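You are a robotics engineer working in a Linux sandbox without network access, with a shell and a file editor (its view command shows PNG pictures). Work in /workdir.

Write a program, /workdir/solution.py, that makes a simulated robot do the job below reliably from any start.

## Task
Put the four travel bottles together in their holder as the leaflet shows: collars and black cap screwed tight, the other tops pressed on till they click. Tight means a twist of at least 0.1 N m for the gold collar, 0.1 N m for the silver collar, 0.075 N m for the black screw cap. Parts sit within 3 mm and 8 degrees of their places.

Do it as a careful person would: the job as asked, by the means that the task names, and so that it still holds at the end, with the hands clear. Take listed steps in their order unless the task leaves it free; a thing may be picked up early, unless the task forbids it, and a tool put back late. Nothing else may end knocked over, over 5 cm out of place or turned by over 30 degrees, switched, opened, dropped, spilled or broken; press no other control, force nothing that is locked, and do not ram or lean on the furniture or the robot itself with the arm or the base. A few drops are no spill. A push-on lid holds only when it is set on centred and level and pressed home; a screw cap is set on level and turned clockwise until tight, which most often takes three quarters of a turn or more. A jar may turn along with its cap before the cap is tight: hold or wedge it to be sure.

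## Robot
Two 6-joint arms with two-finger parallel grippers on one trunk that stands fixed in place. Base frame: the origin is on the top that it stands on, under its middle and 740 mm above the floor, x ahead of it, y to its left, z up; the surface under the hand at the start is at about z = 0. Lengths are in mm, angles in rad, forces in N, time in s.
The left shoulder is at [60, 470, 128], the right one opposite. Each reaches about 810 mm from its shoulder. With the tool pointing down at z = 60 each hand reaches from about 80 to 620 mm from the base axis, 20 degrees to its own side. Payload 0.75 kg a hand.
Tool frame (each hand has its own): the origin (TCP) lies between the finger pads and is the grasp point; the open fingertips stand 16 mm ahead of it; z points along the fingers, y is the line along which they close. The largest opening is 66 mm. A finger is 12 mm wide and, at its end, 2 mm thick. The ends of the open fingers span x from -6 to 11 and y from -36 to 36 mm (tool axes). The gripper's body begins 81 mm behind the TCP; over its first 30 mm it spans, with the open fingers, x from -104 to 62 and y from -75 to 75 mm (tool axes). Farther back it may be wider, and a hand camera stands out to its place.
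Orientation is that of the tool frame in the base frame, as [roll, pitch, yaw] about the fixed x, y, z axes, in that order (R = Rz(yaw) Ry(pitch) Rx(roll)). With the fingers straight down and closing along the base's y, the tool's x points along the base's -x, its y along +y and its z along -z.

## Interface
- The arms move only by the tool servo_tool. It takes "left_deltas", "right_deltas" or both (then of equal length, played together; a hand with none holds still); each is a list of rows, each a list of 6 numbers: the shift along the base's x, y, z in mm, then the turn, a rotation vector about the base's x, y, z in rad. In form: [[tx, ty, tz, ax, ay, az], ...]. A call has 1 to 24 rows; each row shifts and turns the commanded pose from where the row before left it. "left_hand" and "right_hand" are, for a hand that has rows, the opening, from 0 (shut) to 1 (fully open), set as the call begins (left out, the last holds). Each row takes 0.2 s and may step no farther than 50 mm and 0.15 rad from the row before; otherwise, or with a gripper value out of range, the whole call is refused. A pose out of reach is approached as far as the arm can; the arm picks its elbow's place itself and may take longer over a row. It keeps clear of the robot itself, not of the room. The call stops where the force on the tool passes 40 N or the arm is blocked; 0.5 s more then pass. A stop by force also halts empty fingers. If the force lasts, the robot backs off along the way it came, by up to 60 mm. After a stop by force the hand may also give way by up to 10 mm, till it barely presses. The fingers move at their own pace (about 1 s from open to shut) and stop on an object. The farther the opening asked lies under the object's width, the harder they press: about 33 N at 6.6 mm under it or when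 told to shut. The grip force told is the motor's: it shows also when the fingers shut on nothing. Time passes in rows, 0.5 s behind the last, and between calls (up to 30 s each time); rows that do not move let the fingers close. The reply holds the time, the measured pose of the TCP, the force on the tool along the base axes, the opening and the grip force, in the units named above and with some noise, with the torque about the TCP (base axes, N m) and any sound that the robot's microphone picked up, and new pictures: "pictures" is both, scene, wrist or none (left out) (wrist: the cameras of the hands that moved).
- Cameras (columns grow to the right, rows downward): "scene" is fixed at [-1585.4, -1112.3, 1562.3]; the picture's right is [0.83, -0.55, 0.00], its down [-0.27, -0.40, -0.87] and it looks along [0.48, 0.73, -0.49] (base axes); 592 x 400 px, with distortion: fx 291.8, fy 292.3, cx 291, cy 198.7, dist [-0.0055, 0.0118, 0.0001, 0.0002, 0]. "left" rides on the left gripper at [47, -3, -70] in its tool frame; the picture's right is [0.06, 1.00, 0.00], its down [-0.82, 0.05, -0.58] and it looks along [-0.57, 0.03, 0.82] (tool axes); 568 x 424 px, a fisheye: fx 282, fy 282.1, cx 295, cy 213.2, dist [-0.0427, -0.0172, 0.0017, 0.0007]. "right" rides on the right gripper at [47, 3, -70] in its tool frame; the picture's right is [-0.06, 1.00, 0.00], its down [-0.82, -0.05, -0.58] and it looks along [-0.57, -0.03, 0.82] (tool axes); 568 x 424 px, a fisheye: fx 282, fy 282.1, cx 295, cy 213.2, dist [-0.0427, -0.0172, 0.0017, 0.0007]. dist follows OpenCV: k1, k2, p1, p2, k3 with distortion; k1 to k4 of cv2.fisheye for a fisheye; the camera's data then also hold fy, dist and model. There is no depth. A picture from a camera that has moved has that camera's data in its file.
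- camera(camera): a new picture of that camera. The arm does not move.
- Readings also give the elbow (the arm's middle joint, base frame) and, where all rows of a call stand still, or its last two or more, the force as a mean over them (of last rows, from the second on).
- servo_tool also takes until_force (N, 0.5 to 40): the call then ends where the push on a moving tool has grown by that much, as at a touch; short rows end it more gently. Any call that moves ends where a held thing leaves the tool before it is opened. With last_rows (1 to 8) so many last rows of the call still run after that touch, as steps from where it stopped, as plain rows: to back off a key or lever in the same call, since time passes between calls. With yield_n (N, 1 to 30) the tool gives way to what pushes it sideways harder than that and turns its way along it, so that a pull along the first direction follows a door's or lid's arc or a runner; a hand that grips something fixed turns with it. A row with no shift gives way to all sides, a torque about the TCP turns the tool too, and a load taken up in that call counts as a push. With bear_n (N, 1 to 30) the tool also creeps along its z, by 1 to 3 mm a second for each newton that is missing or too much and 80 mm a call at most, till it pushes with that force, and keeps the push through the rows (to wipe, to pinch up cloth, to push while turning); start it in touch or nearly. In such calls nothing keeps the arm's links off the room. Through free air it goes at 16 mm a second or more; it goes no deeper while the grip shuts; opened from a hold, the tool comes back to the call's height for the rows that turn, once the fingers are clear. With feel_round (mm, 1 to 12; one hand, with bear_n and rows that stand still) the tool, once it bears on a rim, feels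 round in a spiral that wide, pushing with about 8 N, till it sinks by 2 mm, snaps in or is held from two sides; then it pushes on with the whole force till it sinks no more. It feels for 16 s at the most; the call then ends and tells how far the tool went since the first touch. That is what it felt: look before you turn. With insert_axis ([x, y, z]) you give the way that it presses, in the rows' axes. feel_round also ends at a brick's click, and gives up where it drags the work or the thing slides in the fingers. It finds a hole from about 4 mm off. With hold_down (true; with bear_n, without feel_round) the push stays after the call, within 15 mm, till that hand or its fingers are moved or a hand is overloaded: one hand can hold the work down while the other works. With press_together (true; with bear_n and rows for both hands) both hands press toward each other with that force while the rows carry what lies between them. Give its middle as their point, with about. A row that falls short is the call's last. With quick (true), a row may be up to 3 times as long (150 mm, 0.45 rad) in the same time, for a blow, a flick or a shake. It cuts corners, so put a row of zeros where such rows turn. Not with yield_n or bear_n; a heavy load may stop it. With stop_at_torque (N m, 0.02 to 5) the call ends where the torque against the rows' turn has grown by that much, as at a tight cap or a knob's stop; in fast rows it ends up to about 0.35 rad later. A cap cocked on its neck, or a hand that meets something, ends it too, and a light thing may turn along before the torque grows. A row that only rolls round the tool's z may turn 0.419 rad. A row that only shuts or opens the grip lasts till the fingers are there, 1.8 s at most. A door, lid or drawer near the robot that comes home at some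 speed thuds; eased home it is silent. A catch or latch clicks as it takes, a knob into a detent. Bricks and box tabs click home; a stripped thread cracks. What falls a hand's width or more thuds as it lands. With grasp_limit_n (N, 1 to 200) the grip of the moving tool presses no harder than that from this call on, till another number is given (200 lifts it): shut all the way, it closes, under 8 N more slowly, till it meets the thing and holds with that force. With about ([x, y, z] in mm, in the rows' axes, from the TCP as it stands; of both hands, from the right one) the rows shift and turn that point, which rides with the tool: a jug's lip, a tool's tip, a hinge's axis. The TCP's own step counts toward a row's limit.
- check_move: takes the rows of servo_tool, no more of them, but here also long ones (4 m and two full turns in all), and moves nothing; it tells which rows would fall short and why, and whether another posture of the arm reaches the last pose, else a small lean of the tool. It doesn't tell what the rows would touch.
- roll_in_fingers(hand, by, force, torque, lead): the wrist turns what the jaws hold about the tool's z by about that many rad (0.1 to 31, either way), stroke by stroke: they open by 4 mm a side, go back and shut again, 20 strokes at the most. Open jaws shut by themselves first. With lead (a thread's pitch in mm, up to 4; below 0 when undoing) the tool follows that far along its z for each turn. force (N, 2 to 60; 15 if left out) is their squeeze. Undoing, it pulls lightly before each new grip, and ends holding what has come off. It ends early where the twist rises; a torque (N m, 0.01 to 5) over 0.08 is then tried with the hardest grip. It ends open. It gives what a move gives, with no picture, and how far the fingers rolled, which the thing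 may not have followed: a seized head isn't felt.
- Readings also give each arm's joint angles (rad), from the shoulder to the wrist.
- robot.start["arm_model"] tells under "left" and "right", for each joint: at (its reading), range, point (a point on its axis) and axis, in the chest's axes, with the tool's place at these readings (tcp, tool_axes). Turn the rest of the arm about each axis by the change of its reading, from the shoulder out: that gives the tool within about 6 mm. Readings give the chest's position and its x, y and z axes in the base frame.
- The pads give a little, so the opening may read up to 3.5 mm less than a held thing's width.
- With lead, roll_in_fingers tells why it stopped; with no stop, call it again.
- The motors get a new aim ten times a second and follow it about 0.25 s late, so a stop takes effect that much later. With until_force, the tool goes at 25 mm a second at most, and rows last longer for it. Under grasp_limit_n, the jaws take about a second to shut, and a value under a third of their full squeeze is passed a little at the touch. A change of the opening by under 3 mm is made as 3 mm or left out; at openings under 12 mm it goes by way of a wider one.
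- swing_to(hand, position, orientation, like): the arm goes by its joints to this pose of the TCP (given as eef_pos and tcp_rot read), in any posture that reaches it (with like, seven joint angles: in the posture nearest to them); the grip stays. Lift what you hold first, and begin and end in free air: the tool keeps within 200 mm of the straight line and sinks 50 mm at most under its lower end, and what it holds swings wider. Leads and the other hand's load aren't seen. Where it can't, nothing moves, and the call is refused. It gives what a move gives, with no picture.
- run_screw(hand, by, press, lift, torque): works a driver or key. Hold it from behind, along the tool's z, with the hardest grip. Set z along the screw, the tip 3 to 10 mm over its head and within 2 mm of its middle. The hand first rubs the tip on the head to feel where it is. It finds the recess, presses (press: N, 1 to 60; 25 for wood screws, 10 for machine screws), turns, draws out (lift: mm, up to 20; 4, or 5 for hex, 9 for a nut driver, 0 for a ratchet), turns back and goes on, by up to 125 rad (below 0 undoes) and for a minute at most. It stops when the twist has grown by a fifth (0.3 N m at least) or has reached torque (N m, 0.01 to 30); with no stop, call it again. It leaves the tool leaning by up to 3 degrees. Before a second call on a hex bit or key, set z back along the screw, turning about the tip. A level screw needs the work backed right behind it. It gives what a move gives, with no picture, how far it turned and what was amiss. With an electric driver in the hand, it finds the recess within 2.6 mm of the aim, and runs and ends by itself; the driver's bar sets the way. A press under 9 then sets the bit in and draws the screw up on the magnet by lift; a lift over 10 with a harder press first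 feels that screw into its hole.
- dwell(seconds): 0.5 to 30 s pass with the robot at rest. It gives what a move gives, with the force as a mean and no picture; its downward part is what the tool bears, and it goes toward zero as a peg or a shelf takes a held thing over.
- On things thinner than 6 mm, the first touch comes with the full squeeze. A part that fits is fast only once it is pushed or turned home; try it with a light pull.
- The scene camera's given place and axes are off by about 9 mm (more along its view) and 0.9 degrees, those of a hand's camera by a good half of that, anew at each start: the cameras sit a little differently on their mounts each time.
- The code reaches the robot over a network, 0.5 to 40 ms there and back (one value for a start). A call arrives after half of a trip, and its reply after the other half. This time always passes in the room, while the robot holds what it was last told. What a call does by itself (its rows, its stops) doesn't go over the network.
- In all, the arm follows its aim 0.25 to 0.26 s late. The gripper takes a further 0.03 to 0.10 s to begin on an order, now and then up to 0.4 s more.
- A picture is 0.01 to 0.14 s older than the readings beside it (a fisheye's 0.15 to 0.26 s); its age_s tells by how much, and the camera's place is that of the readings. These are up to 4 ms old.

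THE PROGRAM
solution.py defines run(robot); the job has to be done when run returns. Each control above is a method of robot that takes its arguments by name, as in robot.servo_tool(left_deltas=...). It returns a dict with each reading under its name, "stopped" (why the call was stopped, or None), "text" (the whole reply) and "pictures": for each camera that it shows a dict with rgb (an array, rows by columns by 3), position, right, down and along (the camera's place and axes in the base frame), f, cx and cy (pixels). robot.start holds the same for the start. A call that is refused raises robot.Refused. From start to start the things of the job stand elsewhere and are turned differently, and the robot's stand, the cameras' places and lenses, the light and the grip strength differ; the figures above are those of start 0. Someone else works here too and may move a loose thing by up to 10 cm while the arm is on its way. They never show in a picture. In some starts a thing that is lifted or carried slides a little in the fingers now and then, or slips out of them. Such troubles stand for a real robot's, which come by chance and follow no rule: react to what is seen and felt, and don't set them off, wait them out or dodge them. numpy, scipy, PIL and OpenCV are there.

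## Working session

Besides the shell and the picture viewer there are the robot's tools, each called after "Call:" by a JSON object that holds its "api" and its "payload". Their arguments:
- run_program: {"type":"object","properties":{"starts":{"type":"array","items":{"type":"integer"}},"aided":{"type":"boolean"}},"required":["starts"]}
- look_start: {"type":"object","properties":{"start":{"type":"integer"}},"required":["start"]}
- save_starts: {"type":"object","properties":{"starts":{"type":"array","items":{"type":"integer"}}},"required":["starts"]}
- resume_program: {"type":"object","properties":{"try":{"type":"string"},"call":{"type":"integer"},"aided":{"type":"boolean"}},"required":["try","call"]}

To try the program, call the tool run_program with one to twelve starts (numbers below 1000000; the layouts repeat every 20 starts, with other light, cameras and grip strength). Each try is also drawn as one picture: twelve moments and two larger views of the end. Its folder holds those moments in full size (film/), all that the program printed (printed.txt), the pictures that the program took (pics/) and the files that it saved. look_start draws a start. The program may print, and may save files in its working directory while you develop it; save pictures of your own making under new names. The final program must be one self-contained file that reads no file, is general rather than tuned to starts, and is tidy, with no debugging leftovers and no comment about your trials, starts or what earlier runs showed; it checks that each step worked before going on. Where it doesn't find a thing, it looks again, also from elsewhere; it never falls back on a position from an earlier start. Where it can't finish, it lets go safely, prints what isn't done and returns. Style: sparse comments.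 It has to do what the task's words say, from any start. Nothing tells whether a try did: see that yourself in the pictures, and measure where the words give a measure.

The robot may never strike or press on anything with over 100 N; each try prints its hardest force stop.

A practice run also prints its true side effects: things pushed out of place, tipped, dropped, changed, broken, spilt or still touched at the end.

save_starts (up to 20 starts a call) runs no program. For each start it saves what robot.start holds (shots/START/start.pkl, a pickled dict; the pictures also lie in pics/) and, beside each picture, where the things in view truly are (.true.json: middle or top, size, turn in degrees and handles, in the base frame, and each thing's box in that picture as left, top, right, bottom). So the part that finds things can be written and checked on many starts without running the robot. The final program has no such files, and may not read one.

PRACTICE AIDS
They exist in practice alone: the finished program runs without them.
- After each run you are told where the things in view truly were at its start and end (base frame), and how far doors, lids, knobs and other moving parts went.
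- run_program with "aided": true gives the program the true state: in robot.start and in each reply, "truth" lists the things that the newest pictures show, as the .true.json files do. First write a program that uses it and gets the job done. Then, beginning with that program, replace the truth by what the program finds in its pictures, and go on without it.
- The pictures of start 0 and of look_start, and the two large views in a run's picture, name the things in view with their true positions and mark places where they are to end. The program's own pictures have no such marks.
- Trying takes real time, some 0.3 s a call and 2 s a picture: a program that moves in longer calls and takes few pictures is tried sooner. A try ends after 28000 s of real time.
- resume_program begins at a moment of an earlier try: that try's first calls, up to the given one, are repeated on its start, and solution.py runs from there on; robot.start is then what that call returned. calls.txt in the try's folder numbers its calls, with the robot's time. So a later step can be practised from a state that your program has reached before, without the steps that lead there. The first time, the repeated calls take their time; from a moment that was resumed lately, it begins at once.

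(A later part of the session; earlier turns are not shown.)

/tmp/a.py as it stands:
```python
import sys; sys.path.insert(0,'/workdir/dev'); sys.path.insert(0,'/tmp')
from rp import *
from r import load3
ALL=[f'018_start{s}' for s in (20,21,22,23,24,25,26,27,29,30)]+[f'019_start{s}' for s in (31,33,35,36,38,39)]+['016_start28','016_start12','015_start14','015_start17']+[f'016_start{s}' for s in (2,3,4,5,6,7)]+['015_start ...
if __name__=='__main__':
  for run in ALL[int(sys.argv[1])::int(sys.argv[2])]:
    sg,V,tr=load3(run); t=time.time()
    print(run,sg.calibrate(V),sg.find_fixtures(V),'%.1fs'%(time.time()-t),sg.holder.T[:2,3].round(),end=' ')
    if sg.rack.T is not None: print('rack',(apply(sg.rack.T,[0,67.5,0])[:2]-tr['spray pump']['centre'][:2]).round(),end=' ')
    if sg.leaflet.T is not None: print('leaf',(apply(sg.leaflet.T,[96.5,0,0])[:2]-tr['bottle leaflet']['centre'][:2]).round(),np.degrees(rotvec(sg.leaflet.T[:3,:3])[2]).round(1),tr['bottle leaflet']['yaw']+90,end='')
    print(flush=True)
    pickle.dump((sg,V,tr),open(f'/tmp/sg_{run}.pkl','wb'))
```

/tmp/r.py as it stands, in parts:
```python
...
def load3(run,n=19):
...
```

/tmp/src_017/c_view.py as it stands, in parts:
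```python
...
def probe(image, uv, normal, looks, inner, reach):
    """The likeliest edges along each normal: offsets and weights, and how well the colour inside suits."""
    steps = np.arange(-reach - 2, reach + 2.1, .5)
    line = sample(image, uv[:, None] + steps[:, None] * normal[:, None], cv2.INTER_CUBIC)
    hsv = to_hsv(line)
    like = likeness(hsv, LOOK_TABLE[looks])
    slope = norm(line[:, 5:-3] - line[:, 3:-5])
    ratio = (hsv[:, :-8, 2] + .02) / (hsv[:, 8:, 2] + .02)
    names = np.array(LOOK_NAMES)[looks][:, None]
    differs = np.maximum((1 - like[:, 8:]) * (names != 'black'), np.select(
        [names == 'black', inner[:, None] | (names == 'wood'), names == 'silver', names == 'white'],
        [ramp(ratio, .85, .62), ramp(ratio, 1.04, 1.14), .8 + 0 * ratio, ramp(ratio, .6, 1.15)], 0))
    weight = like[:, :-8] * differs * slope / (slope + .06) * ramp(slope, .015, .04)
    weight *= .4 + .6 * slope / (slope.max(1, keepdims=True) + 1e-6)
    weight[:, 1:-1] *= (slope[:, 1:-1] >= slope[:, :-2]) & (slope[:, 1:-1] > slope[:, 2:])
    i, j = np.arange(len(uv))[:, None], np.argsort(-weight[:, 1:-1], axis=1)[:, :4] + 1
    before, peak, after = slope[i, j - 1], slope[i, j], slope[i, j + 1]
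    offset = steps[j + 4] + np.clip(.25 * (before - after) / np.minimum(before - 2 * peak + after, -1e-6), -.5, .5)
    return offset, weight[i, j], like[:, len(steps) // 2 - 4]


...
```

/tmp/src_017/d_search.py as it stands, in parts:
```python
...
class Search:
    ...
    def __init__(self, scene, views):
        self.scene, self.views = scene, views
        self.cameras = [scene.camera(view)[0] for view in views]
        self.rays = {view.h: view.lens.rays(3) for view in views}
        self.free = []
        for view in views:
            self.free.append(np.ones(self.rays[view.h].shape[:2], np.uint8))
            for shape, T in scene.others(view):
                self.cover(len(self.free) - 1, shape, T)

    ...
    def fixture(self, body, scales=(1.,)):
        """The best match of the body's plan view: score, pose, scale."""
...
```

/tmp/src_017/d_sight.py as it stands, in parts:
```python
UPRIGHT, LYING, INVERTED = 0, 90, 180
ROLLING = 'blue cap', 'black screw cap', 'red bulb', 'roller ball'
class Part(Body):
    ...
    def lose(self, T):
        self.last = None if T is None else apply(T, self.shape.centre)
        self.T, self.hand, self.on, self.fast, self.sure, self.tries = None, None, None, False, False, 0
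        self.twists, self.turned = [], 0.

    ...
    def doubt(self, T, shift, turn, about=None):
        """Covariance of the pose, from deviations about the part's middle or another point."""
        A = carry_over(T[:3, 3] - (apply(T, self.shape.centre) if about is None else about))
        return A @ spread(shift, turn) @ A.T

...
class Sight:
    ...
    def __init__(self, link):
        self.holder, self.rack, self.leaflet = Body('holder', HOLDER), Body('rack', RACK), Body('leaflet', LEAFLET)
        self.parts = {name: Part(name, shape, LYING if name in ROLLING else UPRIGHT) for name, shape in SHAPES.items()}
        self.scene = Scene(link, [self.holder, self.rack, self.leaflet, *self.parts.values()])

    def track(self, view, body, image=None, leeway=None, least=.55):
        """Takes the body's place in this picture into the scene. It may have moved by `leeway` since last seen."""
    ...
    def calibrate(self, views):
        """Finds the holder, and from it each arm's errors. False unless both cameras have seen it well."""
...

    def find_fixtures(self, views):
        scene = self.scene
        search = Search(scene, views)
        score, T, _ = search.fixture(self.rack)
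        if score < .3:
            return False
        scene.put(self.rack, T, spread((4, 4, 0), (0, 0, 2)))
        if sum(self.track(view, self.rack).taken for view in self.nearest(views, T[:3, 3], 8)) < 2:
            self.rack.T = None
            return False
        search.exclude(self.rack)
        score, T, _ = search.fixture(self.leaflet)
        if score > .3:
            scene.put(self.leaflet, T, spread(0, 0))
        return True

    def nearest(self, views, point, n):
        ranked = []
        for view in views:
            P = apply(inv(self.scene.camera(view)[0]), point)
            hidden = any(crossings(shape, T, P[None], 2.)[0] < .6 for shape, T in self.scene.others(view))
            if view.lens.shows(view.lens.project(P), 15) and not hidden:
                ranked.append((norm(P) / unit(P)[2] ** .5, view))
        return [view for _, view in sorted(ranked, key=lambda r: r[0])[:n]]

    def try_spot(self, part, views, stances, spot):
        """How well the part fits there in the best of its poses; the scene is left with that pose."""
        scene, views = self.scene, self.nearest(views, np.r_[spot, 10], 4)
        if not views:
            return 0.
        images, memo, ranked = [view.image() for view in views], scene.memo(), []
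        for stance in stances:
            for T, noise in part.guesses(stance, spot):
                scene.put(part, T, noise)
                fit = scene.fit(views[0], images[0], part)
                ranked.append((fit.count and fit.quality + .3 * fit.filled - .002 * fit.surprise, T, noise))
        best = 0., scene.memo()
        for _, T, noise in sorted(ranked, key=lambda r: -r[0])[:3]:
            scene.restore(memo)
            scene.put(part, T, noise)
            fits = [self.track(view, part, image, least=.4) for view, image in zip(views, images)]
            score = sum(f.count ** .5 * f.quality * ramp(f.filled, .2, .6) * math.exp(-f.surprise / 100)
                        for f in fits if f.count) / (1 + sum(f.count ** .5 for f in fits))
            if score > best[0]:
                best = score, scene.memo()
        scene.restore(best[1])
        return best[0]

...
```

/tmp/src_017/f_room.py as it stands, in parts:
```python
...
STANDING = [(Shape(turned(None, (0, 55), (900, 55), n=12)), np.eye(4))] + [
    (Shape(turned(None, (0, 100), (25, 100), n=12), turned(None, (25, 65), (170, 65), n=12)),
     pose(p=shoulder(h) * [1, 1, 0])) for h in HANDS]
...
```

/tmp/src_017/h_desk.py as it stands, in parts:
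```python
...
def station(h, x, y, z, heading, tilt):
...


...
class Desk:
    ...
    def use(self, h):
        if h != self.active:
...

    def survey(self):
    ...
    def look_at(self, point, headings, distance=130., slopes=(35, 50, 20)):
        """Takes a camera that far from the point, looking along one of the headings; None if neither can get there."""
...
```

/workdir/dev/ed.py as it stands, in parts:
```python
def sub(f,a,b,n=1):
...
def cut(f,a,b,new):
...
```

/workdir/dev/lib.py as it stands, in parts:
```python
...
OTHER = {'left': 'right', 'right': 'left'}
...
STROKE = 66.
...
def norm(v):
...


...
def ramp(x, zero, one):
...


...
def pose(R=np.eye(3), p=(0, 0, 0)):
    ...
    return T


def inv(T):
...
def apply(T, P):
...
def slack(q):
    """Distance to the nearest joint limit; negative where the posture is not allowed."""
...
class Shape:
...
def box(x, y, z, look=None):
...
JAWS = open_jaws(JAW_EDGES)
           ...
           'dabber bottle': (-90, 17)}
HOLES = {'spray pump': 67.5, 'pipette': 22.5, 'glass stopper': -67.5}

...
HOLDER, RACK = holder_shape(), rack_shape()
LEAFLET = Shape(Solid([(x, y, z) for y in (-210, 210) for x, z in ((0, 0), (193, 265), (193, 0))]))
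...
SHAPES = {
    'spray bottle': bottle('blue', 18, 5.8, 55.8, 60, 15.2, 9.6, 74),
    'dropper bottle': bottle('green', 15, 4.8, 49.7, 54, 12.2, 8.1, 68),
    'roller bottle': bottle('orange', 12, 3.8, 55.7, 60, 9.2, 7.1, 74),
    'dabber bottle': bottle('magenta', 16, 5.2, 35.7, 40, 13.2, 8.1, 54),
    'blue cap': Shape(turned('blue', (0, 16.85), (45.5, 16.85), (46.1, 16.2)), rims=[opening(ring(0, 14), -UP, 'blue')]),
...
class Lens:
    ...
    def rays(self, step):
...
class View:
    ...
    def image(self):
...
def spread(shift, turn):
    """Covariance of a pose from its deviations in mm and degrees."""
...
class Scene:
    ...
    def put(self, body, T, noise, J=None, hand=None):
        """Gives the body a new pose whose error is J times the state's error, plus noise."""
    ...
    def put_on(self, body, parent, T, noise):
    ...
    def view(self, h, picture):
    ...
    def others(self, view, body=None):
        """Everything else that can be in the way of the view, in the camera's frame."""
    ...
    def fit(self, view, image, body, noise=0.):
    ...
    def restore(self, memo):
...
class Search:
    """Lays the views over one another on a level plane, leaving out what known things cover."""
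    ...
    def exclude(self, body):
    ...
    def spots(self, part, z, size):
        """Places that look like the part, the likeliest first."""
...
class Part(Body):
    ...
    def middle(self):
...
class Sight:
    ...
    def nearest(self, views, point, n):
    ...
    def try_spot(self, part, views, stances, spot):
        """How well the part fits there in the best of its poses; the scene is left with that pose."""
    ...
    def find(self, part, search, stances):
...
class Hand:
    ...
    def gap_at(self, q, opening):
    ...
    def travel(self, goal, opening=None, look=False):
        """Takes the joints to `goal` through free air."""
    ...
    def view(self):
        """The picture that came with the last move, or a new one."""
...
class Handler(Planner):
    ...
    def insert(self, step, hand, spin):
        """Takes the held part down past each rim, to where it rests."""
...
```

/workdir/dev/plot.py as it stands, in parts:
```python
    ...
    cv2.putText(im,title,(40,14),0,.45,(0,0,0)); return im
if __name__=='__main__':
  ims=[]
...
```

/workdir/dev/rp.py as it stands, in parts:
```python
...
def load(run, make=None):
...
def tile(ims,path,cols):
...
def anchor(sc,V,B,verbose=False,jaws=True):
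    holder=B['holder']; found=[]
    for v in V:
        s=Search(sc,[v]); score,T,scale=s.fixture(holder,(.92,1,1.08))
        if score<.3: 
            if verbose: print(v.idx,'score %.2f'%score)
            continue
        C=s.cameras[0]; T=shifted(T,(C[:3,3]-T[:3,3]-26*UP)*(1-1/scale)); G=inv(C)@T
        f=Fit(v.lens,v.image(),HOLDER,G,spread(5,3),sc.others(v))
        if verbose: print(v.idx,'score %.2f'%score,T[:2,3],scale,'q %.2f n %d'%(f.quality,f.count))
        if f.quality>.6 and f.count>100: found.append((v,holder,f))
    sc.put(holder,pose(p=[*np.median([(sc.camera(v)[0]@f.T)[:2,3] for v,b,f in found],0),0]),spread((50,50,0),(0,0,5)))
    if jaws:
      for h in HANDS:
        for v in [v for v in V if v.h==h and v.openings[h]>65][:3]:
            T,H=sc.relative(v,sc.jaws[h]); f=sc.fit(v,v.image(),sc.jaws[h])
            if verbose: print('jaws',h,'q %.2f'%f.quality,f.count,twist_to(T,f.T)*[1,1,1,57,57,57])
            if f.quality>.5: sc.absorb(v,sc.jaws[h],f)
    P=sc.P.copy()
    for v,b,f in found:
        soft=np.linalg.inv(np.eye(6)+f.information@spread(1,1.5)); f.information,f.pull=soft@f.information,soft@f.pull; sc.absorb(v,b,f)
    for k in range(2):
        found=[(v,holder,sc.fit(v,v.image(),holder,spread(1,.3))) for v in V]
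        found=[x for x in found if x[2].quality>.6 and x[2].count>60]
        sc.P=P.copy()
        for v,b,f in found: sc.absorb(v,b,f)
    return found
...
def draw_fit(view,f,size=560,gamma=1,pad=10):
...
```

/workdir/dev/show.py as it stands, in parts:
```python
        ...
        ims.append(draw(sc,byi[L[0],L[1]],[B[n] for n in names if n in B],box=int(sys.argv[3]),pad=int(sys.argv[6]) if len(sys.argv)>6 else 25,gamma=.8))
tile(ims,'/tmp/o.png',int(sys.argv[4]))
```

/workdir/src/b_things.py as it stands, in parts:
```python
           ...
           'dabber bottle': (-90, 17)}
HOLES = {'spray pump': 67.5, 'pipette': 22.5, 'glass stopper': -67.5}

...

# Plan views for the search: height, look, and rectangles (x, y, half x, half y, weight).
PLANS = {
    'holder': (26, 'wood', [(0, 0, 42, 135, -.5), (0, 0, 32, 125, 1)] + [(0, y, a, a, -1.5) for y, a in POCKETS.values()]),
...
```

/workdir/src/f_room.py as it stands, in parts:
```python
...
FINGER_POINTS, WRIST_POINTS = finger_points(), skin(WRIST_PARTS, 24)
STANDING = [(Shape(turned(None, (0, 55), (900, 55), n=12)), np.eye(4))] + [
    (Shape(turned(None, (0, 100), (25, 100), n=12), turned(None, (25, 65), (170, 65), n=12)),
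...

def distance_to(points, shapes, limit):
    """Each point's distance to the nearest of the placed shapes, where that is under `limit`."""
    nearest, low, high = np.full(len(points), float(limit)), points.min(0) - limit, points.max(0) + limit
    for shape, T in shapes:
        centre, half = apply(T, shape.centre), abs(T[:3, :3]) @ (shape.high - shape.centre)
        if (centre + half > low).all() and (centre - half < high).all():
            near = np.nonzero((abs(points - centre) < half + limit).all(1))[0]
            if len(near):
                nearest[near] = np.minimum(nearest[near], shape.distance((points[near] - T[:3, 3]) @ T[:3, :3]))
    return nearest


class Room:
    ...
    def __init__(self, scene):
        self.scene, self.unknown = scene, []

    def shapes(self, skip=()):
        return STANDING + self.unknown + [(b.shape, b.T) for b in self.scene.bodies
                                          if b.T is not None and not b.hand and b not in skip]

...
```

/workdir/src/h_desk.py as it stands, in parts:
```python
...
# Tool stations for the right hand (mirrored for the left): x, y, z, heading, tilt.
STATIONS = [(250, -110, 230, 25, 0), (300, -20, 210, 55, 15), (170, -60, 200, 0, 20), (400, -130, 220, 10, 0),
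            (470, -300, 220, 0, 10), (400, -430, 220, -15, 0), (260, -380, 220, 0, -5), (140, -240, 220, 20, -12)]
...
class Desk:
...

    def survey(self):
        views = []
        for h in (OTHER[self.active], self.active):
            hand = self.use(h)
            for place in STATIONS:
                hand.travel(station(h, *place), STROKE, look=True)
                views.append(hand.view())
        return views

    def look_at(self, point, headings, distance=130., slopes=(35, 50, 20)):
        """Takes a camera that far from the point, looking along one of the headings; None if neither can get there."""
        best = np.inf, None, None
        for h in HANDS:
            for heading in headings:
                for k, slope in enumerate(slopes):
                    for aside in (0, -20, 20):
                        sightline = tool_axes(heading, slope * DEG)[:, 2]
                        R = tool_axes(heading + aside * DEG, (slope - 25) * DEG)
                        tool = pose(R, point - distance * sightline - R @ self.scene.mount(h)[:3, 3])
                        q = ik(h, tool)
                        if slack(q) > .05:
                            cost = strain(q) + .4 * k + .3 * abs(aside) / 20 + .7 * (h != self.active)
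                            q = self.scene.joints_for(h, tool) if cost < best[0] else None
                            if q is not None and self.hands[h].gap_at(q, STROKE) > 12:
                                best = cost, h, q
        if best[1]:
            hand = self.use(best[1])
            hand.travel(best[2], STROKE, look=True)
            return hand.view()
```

```bash
cd /workdir && cat > /tmp/b.py <<'E'
import sys; sys.path.insert(0,'/workdir/dev'); sys.path.insert(0,'/tmp')
from rp import *
from a import ALL
runs=ALL[int(sys.argv[1])::int(sys.argv[2])] if len(sys.argv)==3 else sys.argv[3:]
for run in runs:
    sg,V,tr=pickle.load(open(f'/tmp/sg_{run}.pkl','rb')); t=time.time()
    for b in sg.scene.bodies: b.shape={'holder':HOLDER,'rack':RACK,'leaflet':LEAFLET,**SHAPES}[b.name]
    for b in sg.scene.jaws.values(): b.shape=JAWS
    for n,y in HOLES.items():
        p=sg.parts[n]; sg.scene.put_on(p,sg.rack,pose(p=[0,y,{'spray pump':8,'pipette':12,'glass stopper':28}[n]]),spread(.5,1))
    off=apply(sg.rack.T,[0,67.5,0])[:2]-tr['spray pump']['centre'][:2]
    se=Search(sg.scene,V); out=[]
    for n,p in sg.parts.items():
        if n in HOLES: continue
        ok=sg.find(p,se,[p.usual])
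        if not ok: out.append(f'[{n} NONE]'); continue
        e=norm(p.middle[:2]-tr[n]['centre'][:2]-off)
        dy=(np.degrees(np.arctan2(p.T[1,2],p.T[0,2]))-tr[n]['yaw']+90)%180-90 if p.usual else 0
        out.append('%.0f'%(100*p.score) if e<10 and abs(dy)<12 else '[%s %.2f WRONG %s %.0f %.0f]'%(n,p.score,p.middle[:2].round(),e,dy))
    print(run[4:],' '.join(out),'%.0fs'%(time.time()-t),flush=True)
E
(OMP_NUM_THREADS=1 python /tmp/b.py 0 2 > /tmp/a0.txt 2>&1 & OMP_NUM_THREADS=1 python /tmp/b.py 1 2 > /tmp/a1.txt 2>&1; wait); echo "bottles x4, blue gold bulb black silver head ball"; cat /tmp/a0.txt /tmp/a1.txt
```

```text
bottles x4, blue gold bulb black silver head ball
start20 95 94 89 94 [blue cap 0.87 WRONG [ 405. -423.] 2 -89] 86 93 90 [silver collar 0.50 WRONG [128. -58.] 330 0] [spray head 0.47 WRONG [ 323. -179.] 234 0] 80 5s
start22 92 93 95 95 90 86 94 92 [silver collar NONE] 84 85 5s
start24 95 95 93 95 92 49 86 93 90 94 86 6s
start26 95 56 88 93 91 88 91 90 91 93 86 5s
start29 94 95 93 95 93 [gold collar NONE] 95 94 [silver collar 0.47 WRONG [ 105. -187.] 444 0] [spray head 0.46 WRONG [ 374. -231.] 276 0] 84 6s
start31 96 73 93 93 94 63 91 95 84 94 87 6s
start35 94 91 94 90 91 57 95 92 84 94 86 6s
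start38 96 95 91 85 83 47 93 92 [silver collar 0.49 WRONG [ 342. -113.] 99 0] 69 [roller ball NONE] 5s
start28 93 82 86 93 93 93 94 92 92 91 89 6s
start14 95 92 92 92 88 89 89 94 91 94 86 5s
start2 85 95 93 95 90 89 94 94 [silver collar 0.49 WRONG [ 259. -334.] 373 0] [spray head 0.46 WRONG [ 326. -290.] 81 0] 83 5s
start4 93 94 90 93 91 52 86 94 88 94 82 6s
start6 95 69 89 93 89 92 92 92 [silver collar 0.48 WRONG [ 291. -103.] 329 0] [spray head 0.53 WRONG [ 332. -354.] 259 0] 86 5s
start0 96 93 92 94 [blue cap 0.88 WRONG [ 406. -422.] 1 -89] 65 94 93 92 82 84 5s
start8 95 75 88 95 92 93 94 92 [silver collar 0.54 WRONG [ 221. -108.] 465 0] 92 [roller ball 0.64 WRONG [  11. -361.] 334 47] 6s
start21 95 92 93 89 93 92 94 81 [silver collar 0.49 WRONG [  67. -130.] 375 0] [spray head 0.52 WRONG [ 377. -266.] 340 0] 89 6s
start23 92 87 93 85 94 88 88 95 89 94 82 5s
start25 94 94 92 95 92 68 89 95 94 95 81 5s
start27 95 95 90 90 [blue cap 0.91 WRONG [ 392. -195.] 1 -90] 87 84 82 92 71 85 5s
start30 93 95 89 87 87 76 87 92 90 94 85 6s
start33 93 91 76 93 81 91 79 94 [silver collar 0.48 WRONG [ 220. -338.] 393 0] [spray head 0.52 WRONG [ 373. -308.] 157 0] 86 5s
start36 [spray bottle 0.94 WRONG [276. 234.] 14 0] 94 93 [dabber bottle 0.95 WRONG [410.  90.] 10 0] 92 69 92 91 [silver collar 0.91 WRONG [238. 152.] 11 0] 90 84 5s
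start39 94 94 90 88 90 90 87 95 [silver collar 0.48 WRONG [ 161. -292.] 331 0] [spray head 0.49 WRONG [ 330. -298.] 166 0] 85 5s
start12 95 95 90 95 91 92 93 95 88 95 83 5s
start17 95 94 91 94 91 91 91 85 89 94 86 6s
start3 94 90 94 88 94 91 88 95 92 94 82 6s
start5 94 93 91 94 93 71 91 94 93 62 84 5s
start7 95 95 78 89 [blue cap 0.90 WRONG [ 392. -195.] 1 -90] 83 83 86 91 71 89 5s
start1 95 92 92 93 93 69 94 86 [silver collar 0.55 WRONG [  68. -132.] 375 0] [spray head 0.50 WRONG [ 379. -202.] 322 0] 88 6s
start9 94 94 91 94 92 78 93 92 [silver collar 0.52 WRONG [  99. -187.] 449 0] [spray head 0.49 WRONG [ 376. -215.] 276 0] 86 5s
```

```bash
cd /workdir && cat > /tmp/d.py <<'E'
import sys; sys.path.insert(0,'/workdir/dev'); sys.path.insert(0,'/tmp')
from rp import *
def get(run):
    sg,V,tr=pickle.load(open(f'/tmp/sg_{run}.pkl','rb'))
    for b in sg.scene.bodies: b.shape={'holder':HOLDER,'rack':RACK,'leaflet':LEAFLET,**SHAPES}[b.name]
    for b in sg.scene.jaws.values(): b.shape=JAWS
    for n,y in HOLES.items():
        p=sg.parts[n]; sg.scene.put_on(p,sg.rack,pose(p=[0,y,{'spray pump':8,'pipette':12,'glass stopper':28}[n]]),spread(.5,1))
    off=apply(sg.rack.T,[0,67.5,0])[:2]-tr['spray pump']['centre'][:2]
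    return sg,V,tr,off
if __name__=='__main__':
  ims=[]; n=sys.argv[1]
  for run in sys.argv[2:]:
    sg,V,tr,off=get(run); p=sg.parts[n]; spot=np.array(tr[n]['centre'][:2])+off
    se=Search(sg.scene,V); sp=se.spots(p,7,p.width); rank=[(k,round(float(s),2)) for k,(s,x) in enumerate(sp) if norm(x-spot)<14]
    s=sg.try_spot(p,V,[p.usual],spot); print(run,'score %.2f'%s,'rank',rank,'of',len(sp),'top %.2f'%sp[0][0])
    for v in sg.nearest(V,np.r_[spot,10],4):
        f=sg.scene.fit(v,v.image(),p)
        ims.append(draw_fit(v,f,160,pad=8) if f.count else np.zeros((160,160,3),'u1'))
    while len(ims)%4: ims.append(np.zeros((160,160,3),'u1'))
  tile(ims,'/tmp/o.png',8)
E
rm -f /tmp/o.png; python /tmp/d.py 'silver collar' 018_start20 018_start22 018_start29 019_start38 016_start6 007_start8 018_start21 019_start33 019_start39 016_start2
```

```text
018_start20 score 0.89 rank [(5, 0.5)] of 69 top 0.61
018_start22 score 0.92 rank [(5, 0.46)] of 77 top 0.64
018_start29 score 0.89 rank [(5, 0.45)] of 97 top 0.66
019_start38 score 0.91 rank [(6, 0.43)] of 102 top 0.67
016_start6 score 0.87 rank [(13, 0.37)] of 82 top 0.65
007_start8 score 0.91 rank [(5, 0.48)] of 79 top 0.57
018_start21 score 0.89 rank [(7, 0.41)] of 77 top 0.64
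019_start33 score 0.84 rank [(6, 0.46)] of 73 top 0.63
019_start39 score 0.86 rank [(7, 0.4)] of 89 top 0.66
016_start2 score 0.91 rank [(5, 0.46)] of 74 top 0.64
```

View /tmp/o.png

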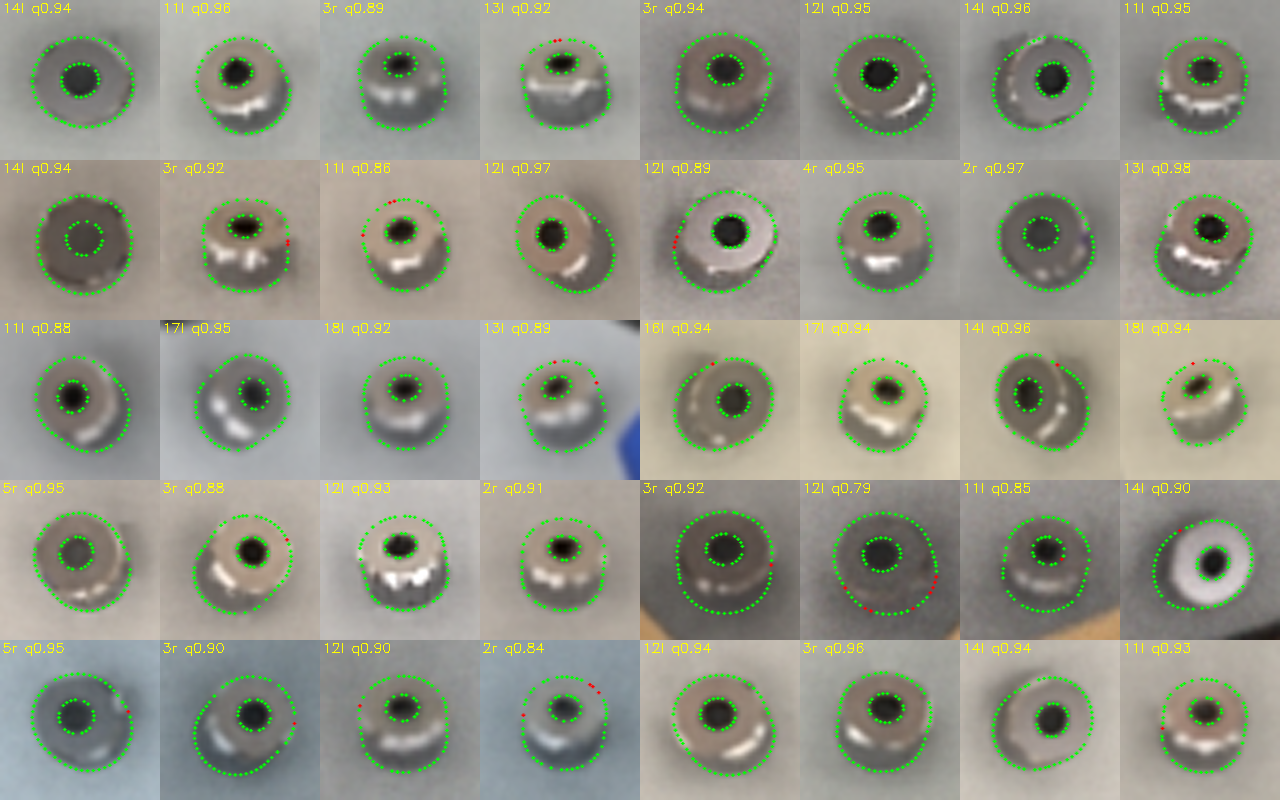

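```bash
cd /workdir && rm -f /tmp/o.png; python /tmp/d.py 'gold collar' 018_start24 018_start29 019_start31 019_start35 019_start38 016_start4 015_start0 018_start25 019_start36 015_start1
```

```text
018_start24 score 0.49 rank [(0, 0.38)] of 1 top 0.38
018_start29 score 0.02 rank [(0, 0.21)] of 4 top 0.21
019_start31 score 0.63 rank [(0, 0.42)] of 1 top 0.42
019_start35 score 0.57 rank [(0, 0.4)] of 1 top 0.40
019_start38 score 0.46 rank [(0, 0.36)] of 1 top 0.36
016_start4 score 0.51 rank [(0, 0.4)] of 1 top 0.40
015_start0 score 0.65 rank [(0, 0.54)] of 2 top 0.54
018_start25 score 0.68 rank [(0, 0.41)] of 1 top 0.41
019_start36 score 0.69 rank [(0, 0.46)] of 2 top 0.46
015_start1 score 0.68 rank [(0, 0.5)] of 1 top 0.50
```

View /tmp/o.png

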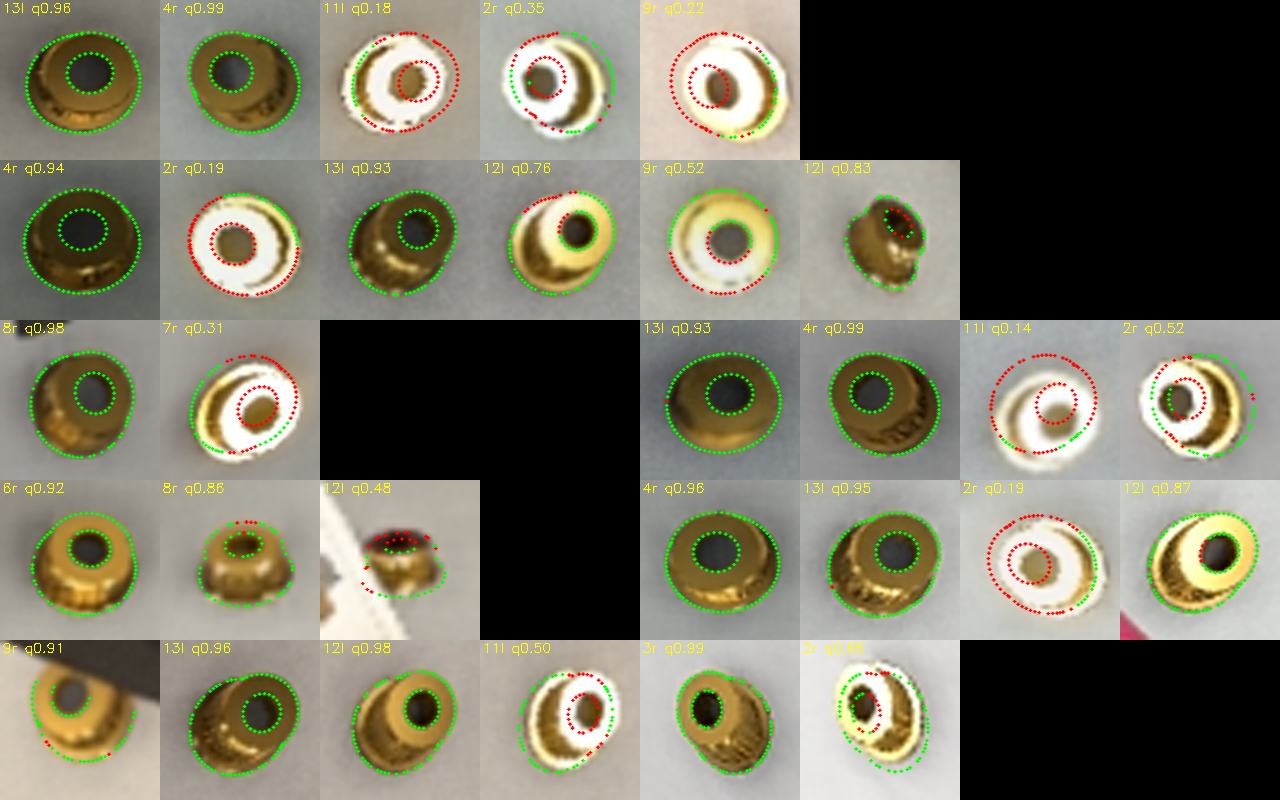

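```bash
cd /workdir && python - <<'E'
import sys,re; sys.path.insert(0,'dev')
from ed import *
sub('src/c_view.py',"""    weight = like[:, :-8] * differs""","""    like = np.maximum(like, (names == 'gold') * ramp(hsv[..., 2], 1.2, 1.35))
    weight = like[:, :-8] * differs""")
sub('src/b_things.py',"HOLES = {'spray pump': 67.5, 'pipette': 22.5, 'glass stopper': -67.5}",
"HOLES = 67.5, 22.5, -22.5, -67.5\nHANGS = {'spray pump': 61.5, 'pipette': 57.5, 'glass stopper': 42}")
cut('src/d_sight.py',"    def try_spot(",None,'''    def try_poses(self, part, views, guesses):
        """How well the part fits in the best of these poses at one spot, and the scene as it would then be."""
        scene, memo, ranked = self.scene, self.scene.memo(), []
        views, best = self.nearest(views, apply(guesses[0][0], part.shape.centre), 4), (0., None)
        images = [view.image() for view in views]
        for T, noise in guesses if views else ():
            scene.put(part, T, noise)
            fit = scene.fit(views[0], images[0], part)
            ranked.append((fit.count and fit.quality + .3 * fit.filled - .002 * fit.surprise, T, noise))
        for _, T, noise in sorted(ranked, key=lambda r: -r[0])[:3]:
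            scene.restore(memo)
            scene.put(part, T, noise)
            fits = [self.track(view, part, image, least=.4) for view, image in zip(views, images)]
            score = sum(f.count ** .5 * f.quality * ramp(f.filled, .2, .6) * math.exp(-f.surprise / 100)
                        for f in fits if f.count) / (1 + sum(f.count ** .5 for f in fits))
            if score > best[0]:
                best = score, scene.memo()
        scene.restore(memo)
        return best

    def candidates(self, part, search, stances):
        """Groups of poses to try, each with what the part would stand on."""
        for y in HOLES if part.name in HANGS else ():
            T = self.rack.T @ pose(p=(0, y, RACK.high[2] - HANGS[part.name]))
            yield [(T, part.doubt(T, (2, 2, .5), (1, 1, 0)))], self.rack
        for stance in stances:
            spots = search.spots(part, (part.width if stance == LYING else part.height) / 2, part.width)
            for strength, spot in spots[:16 if stance == part.usual else 6]:
                if strength > .35 * spots[0][0]:
                    yield list(part.guesses(stance, spot)), None

    def find(self, part, search, stances, least):
        """Puts the part where it fits best, if that is good enough; else notes that spot as worth a closer look."""
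        best = .4, None, None
        for guesses, on in self.candidates(part, search, stances):
            score, memo = self.try_poses(part, search.views, guesses)
            if score > best[0]:
                best, part.hint = (score, memo, on), apply(guesses[0][0], part.shape.centre)
            if score > .85:
                break
        part.score = best[0]
        if best[0] > least:
            self.scene.restore(best[1])
            part.on = best[2]
            search.exclude(part)
        return part.T is not None
''')
E
python build.py dev/m_job.py; cat > /tmp/e.py <<'E'
import sys; sys.path.insert(0,'/workdir/dev'); sys.path.insert(0,'/tmp')
from rp import *
from a import ALL
def get(run):
    sg,V,tr=pickle.load(open(f'/tmp/sg_{run}.pkl','rb'))
    for b in sg.scene.bodies: b.shape={'holder':HOLDER,'rack':RACK,'leaflet':LEAFLET,**SHAPES}[b.name]
    for b in sg.scene.jaws.values(): b.shape=JAWS
    off=apply(sg.rack.T,[0,67.5,0])[:2]-tr['spray pump']['centre'][:2]
    return sg,V,tr,off
if __name__=='__main__':
  for run in ALL[int(sys.argv[1])::int(sys.argv[2])]:
    sg,V,tr,off=get(run); out=[]
    for n in HANGS:
        p=sg.parts[n]; out.append(' '.join('%2.0f'%(100*sg.try_poses(p,V,g)[0]) for g,on in sg.candidates(p,None,[])))
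    p=sg.parts['gold collar']
    print(run[4:].ljust(8),' | '.join(out),' gold %.2f'%sg.try_poses(p,V,list(p.guesses(0,off+tr['gold collar']['centre'][:2])))[0],flush=True)
E
(OMP_NUM_THREADS=1 python /tmp/e.py 0 2 > /tmp/a0.txt 2>&1 & OMP_NUM_THREADS=1 python /tmp/e.py 1 2 > /tmp/a1.txt 2>&1; wait); cat /tmp/a0.txt /tmp/a1.txt
```

```text
start20  88 73  3  5 | 77 86  0  6 |  0  0  0 84  gold 0.86
start22  87 64  0  1 | 76 87  1  0 |  0  0  0 85  gold 0.86
start24  90 62  0  0 | 73 88  0  0 |  0  0  1 89  gold 0.93
start26  81 70  0  0 | 74 88  1  0 |  0  0  0 84  gold 0.88
start29  83 66  1  0 | 70 86  0  0 |  0  0  0 88  gold 0.80
start31  87 63  0  2 | 76 87  0  4 |  0  0  0 91  gold 0.91
start35  87 65  0  1 | 77 87  0  4 |  0  0  0 91  gold 0.82
start38  85 69  0  0 | 73 90  0  0 |  0  0  0 89  gold 0.91
start28  83 67  1  1 | 75 85  0  5 |  0  0 10 89  gold 0.92
start14  77 71  0  0 | 72 86  0  9 |  0  0  0 88  gold 0.90
start2   83 60  0  1 | 74 89  1  0 |  0  0  0 86  gold 0.89
start4   89 69  1  0 | 73 89  0  0 |  0  0  0 92  gold 0.92
start6   81 68  5  1 | 72 86  3  7 |  0  0  0 88  gold 0.92
start0   85 72  0  0 | 77 86  0  0 |  0  0  0 90  gold 0.70
start8   88 68  4  0 | 74 86  0  0 |  0  0  1 87  gold 0.93
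start21  91 73  0  0 | 71 90  0  0 |  0  0  0 91  gold 0.92
start23  90 65  1  1 | 74 88  0  0 |  0  0  0 90  gold 0.88
start25  87 70  1  0 | 74 89  2 14 |  0  0 13 92  gold 0.91
start27  90 76  4  1 | 81 90  2  5 |  0  0  0 89  gold 0.87
start30  88 63  0  3 | 77 87  0  0 |  0  0  0 78  gold 0.88
start33  85 66  1  1 | 77 87  1  0 |  0  0  0 89  gold 0.91
start36  89 74  2  3 | 79 87  2  1 |  0  0  0 84  gold 0.92
start39  85 60  0  2 | 75 88  0  0 |  0  0  0 89  gold 0.90
start12  80 69  0  0 | 66 85  0  8 |  0  0  0 83  gold 0.92
start17  89 63  0  0 | 76 85  0  0 |  0  0  0 87  gold 0.90
start3   90 69  1  2 | 75 87  0  0 |  0  0  0 88  gold 0.92
start5   84 66  2  1 | 76 86  0  5 |  0  0 16 91  gold 0.93
start7   91 75  2  0 | 80 88  2  0 |  0  0  0 89  gold 0.83
start1   91 73  1  0 | 69 89  0  0 |  0  0  0 91  gold 0.79
start9   88 63  1  0 | 69 85  0  0 |  0  0  0 88  gold 0.84
```

```bash
cd /workdir && python - <<'E'
import sys,re; sys.path.insert(0,'dev')
from ed import *
sub('src/d_sight.py',"self.last = None","self.hint = None")
sub('src/d_sight.py',"LYING if name in ROLLING else UPRIGHT) for name, shape in SHAPES.items()}","LYING if name in (*ROLLING, *HANGS) else UPRIGHT)\n                      for name, shape in SHAPES.items()}")
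cut('src/d_sight.py',"    def find_fixtures(","    def nearest(",'''    def find_rack(self, views):
        score, T, _ = Search(self.scene, views).fixture(self.rack)
        if score > .3:
            self.scene.put(self.rack, T, spread((4, 4, 0), (0, 0, 2)))
            if sum(self.track(view, self.rack).taken for view in self.nearest(views, T[:3, 3], 8)) < 2:
                self.rack.T = None
        return self.rack.T is not None

    def find_leaflet(self, views):
        score, T, _ = Search(self.scene, views).fixture(self.leaflet)
        if score > .3:
            self.scene.put(self.leaflet, T, spread(0, 0))
        return self.leaflet.T is not None

''')
# robot's own bases are left out of the search
s=open('src/f_room.py').read(); i=s.index('STANDING = '); j=s.index('\n\n\ndef distance_to'); standing=s[i:j]
open('src/f_room.py','w').write(s[:i].rstrip('\n')+s[j:])
sub('src/b_things.py',"\n# Plan views for the search",standing+"""
# The wall behind the holder, and the strip along it where other things stand; in the holder's frame.
BACKGROUND = Shape(box((345, 420), (-900, 900), (0, 130)), box((400, 500), (-900, 900), (0, 900)))

# Plan views for the search""")
sub('src/f_room.py',"self.scene, self.unknown = scene, []","self.scene, self.background = scene, []")
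sub('src/f_room.py',"""STANDING + self.unknown + [(b.shape, b.T) for b in self.scene.bodies
                                          if""","""STANDING + self.background + [(b.shape, b.T) for b in self.scene.bodies
                                             if""")
sub('src/d_search.py',"""        for view in views:
            self.free.append(np.ones(self.rays[view.h].shape[:2], np.uint8))
            for shape, T in scene.others(view):""","""        for view, camera in zip(views, self.cameras):
            self.free.append(np.ones(self.rays[view.h].shape[:2], np.uint8))
            for shape, T in scene.others(view) + [(shape, inv(camera) @ T) for shape, T in STANDING]:""")
cut('src/h_desk.py',"STATIONS = ","PARKED","""NEAR = [(250, -110, 230, 25, 0), (300, -20, 210, 55, 15), (170, -60, 200, 0, 20), (140, -240, 220, 20, -12),
        (260, -380, 220, 0, -5)]
FAR = [(400, -430, 220, -15, 0), (470, -300, 220, 0, 10), (400, -130, 220, 10, 0)]
""")
cut('src/h_desk.py',"    def survey(","    def look_at(",'''    def survey(self, stations, higher=0):
        """A picture from each station with each hand, drawn back where the station has no room."""
        views = []
        for h in (OTHER[self.active], self.active):
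            hand = self.use(h)
            for x, y, z, heading, tilt in stations:
                postures = [station(h, x - back, y, z + higher, heading, tilt) for back in (0, 40, 80, 120)]
                q = next((q for q in postures if slack(q) > 0 and hand.gap_at(q, STROKE) > 15), None)
                if q is not None:
                    hand.travel(q, STROKE, look=True)
                    views.append(hand.view())
        return views

''')
E
sed -n 1,12p src/f_room.py | head -3; python build.py dev/m_job.py; cat > /tmp/f.py <<'E'
import sys; sys.path.insert(0,'/workdir/dev'); sys.path.insert(0,'/tmp')
from rp import *
from r import load3
from a import ALL
for run in ALL[int(sys.argv[1])::int(sys.argv[2])]:
    sg,V,tr=load3(run); t=time.time(); N=[v for k,v in enumerate(V) if k%8 in (0,1,2,6,7)]; F=[v for v in V if v not in N]
    ok=[sg.calibrate(N),sg.find_rack(N),sg.find_leaflet(N)]
    for v in F:
        for b in (sg.holder,sg.rack): sg.track(v,b)
    off=apply(sg.rack.T,[0,67.5,0])[:2]-tr['spray pump']['centre'][:2]
    lf=(apply(sg.leaflet.T,[96.5,0,0])[:2]-tr['bottle leaflet']['centre'][:2]).round() if ok[2] else ''
    se=Search(sg.scene,V); out=[]
    for n,p in sg.parts.items():
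        if not sg.find(p,se,[] if n in HANGS else [p.usual],.7): out.append(f'[{n} {p.score:.2f}]'); continue
        e=norm(p.middle[:2]-tr[n]['centre'][:2]-off)
        out.append('%.0f'%(100*p.score) if e<16 else '[%s %.2f WRONG %s %.0f]'%(n,p.score,p.middle[:2].round(),e))
    print(run[9:].ljust(2),'' if all(ok) else ok,lf,' '.join(out),'%.0fs'%(time.time()-t),flush=True)
E
(OMP_NUM_THREADS=1 python /tmp/f.py 0 2 > /tmp/a0.txt 2>&1 & OMP_NUM_THREADS=1 python /tmp/f.py 1 2 > /tmp/a1.txt 2>&1; wait); cat /tmp/a0.txt /tmp/a1.txt
```

```text
# ---------------------------------------------------------------- keeping clear

def finger_points():
20  [ 2. 11.] 95 93 89 94 89 87 93 91 90 83 79 89 86 83 9s
22  [ 0. -9.] 92 92 95 95 89 86 94 92 92 84 85 87 88 86 8s
24  [ 4. -1.] 95 95 93 95 92 93 87 92 91 93 86 90 89 88 7s
26  [ 4. -7.] 95 [dropper bottle 0.61] 88 94 91 88 91 90 91 92 86 83 88 83 7s
29  [-1.  0.] 95 95 93 95 93 79 95 93 89 [spray head 0.59] 73 83 85 88 9s
31  [2. 2.] 96 72 93 93 94 91 91 95 84 94 87 87 87 90 7s
35  [-0.  3.] 93 92 95 90 91 80 95 92 84 94 85 87 88 91 7s
38  [ 2. -5.] 96 95 93 85 84 84 93 92 91 [spray head 0.69] 86 85 90 89 7s
28  [-1.  6.] 93 81 86 93 92 93 94 92 92 91 88 83 86 88 7s
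14  [-2.  3.] 95 92 92 92 89 89 89 94 91 94 85 78 86 88 7s
2   [ 0. -9.] 85 95 92 95 89 88 94 94 91 91 83 83 88 86 8s
4   [ 4. -1.] 93 94 90 93 91 92 87 94 89 94 83 88 89 91 8s
6   [ 4. -7.] 95 [dropper bottle 0.51] 89 93 89 92 92 92 86 92 86 82 85 87 7s
0   [4. 8.] 95 93 93 93 88 [gold collar 0.66] 94 92 92 82 85 85 86 89 9s
8   [2. 6.] 95 76 88 95 92 93 94 92 91 93 89 89 87 87 7s
21  [ 4. -3.] 95 93 93 89 93 92 94 80 89 89 89 90 92 84 9s
23  [-2.  0.] 92 87 93 76 94 87 88 94 84 94 83 89 88 88 9s
25  [9. 3.] 94 94 92 94 92 91 89 95 94 95 81 87 89 91 8s
27  [7. 5.] 95 95 90 90 91 87 83 87 92 71 86 90 90 89 7s
30  [ 0. -4.] 93 95 87 86 87 88 87 92 90 94 85 88 87 76 8s
33  [-5.  6.] 93 91 79 93 79 90 78 94 83 92 86 86 87 88 8s
36  [  4. -13.] 94 94 93 94 92 91 92 91 91 90 85 89 88 83 8s
39  [-0. -1.] 94 94 89 89 90 90 87 95 86 76 85 84 88 90 7s
12  [-2.  5.] 93 95 90 95 91 92 93 95 88 95 83 80 86 83 9s
17  [ -2. -12.] 95 94 90 94 92 90 91 81 89 94 86 89 85 88 9s
3   [-2.  0.] 94 90 94 84 94 92 88 95 92 94 82 90 87 87 9s
5   [9. 4.] 94 93 91 94 93 93 91 95 93 [spray head 0.61] 83 84 85 90 9s
7   [7. 8.] 95 95 78 89 90 84 83 86 91 [spray head 0.70] 88 91 89 89 7s
1   [ 4. -9.] 95 92 93 93 93 76 94 86 90 82 88 91 89 91 7s
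9   [-4. -6.] 94 94 91 94 92 84 94 91 84 74 86 88 86 87 8s
```

```bash
cd /workdir && grep -h "stroke True" runs/016_*/out.txt | sed -E 's/.*True ([0-9]+) ([0-9.]+)rad med ([0-9.]+) max ([0-9.]+).*/\2:\3/' | tr '\n' ' '; echo; grep -h "press" runs/016_*/out.txt | grep -c True; grep -h " click " runs/016_*/out.txt | awk '{print $3,$4}' | sort | uniq -c; grep -h "peck" runs/016_*/out.txt | awk '{print $4}' | sort | uniq -c | tr '\n' ' '; grep -h "unseen" runs/016_*/out.txt | sed -E 's/.*unseen (\[[^]]*\]).*/\1/' | sort | uniq -c | sort -rn | head -12
```

```text
10.1:0.14 10.1:0.13 9.9:0.11 10.4:0.15 10.2:0.14 9.9:0.13 10.2:0.13 10.3:0.12 10.2:0.16 9.9:0.13 10.1:0.12 9.9:0.13 10.5:0.16 10.4:0.14 9.9:0.15 10.1:0.13 10.1:0.13 9.9:0.14 10.1:0.14 10.1:0.14 10.0:0.13 10.1:0.11 10.3:0.11 9.8:0.15 
40
      8 blue cap
      8 red bulb
      8 roller ball
      7 spray head
     57 11      29 12       3 18       1 7.5      31 8      79 ['pipette']
     78 ['roller ball']
     60 ['spray pump']
     45 ['dropper bottle', 'pipette']
     37 ['gold collar', 'spray head', 'spray pump', 'blue cap']
     18 ['dropper bottle', 'silver collar', 'pipette']
     16 ['gold collar', 'spray head', 'spray pump']
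     11 ['spray head', 'spray pump']
     10 ['spray head', 'spray pump', 'blue cap']
     10 ['spray bottle', 'spray pump']
      9 ['spray bottle', 'gold collar', 'spray pump']
      9 ['silver collar', 'pipette']
```

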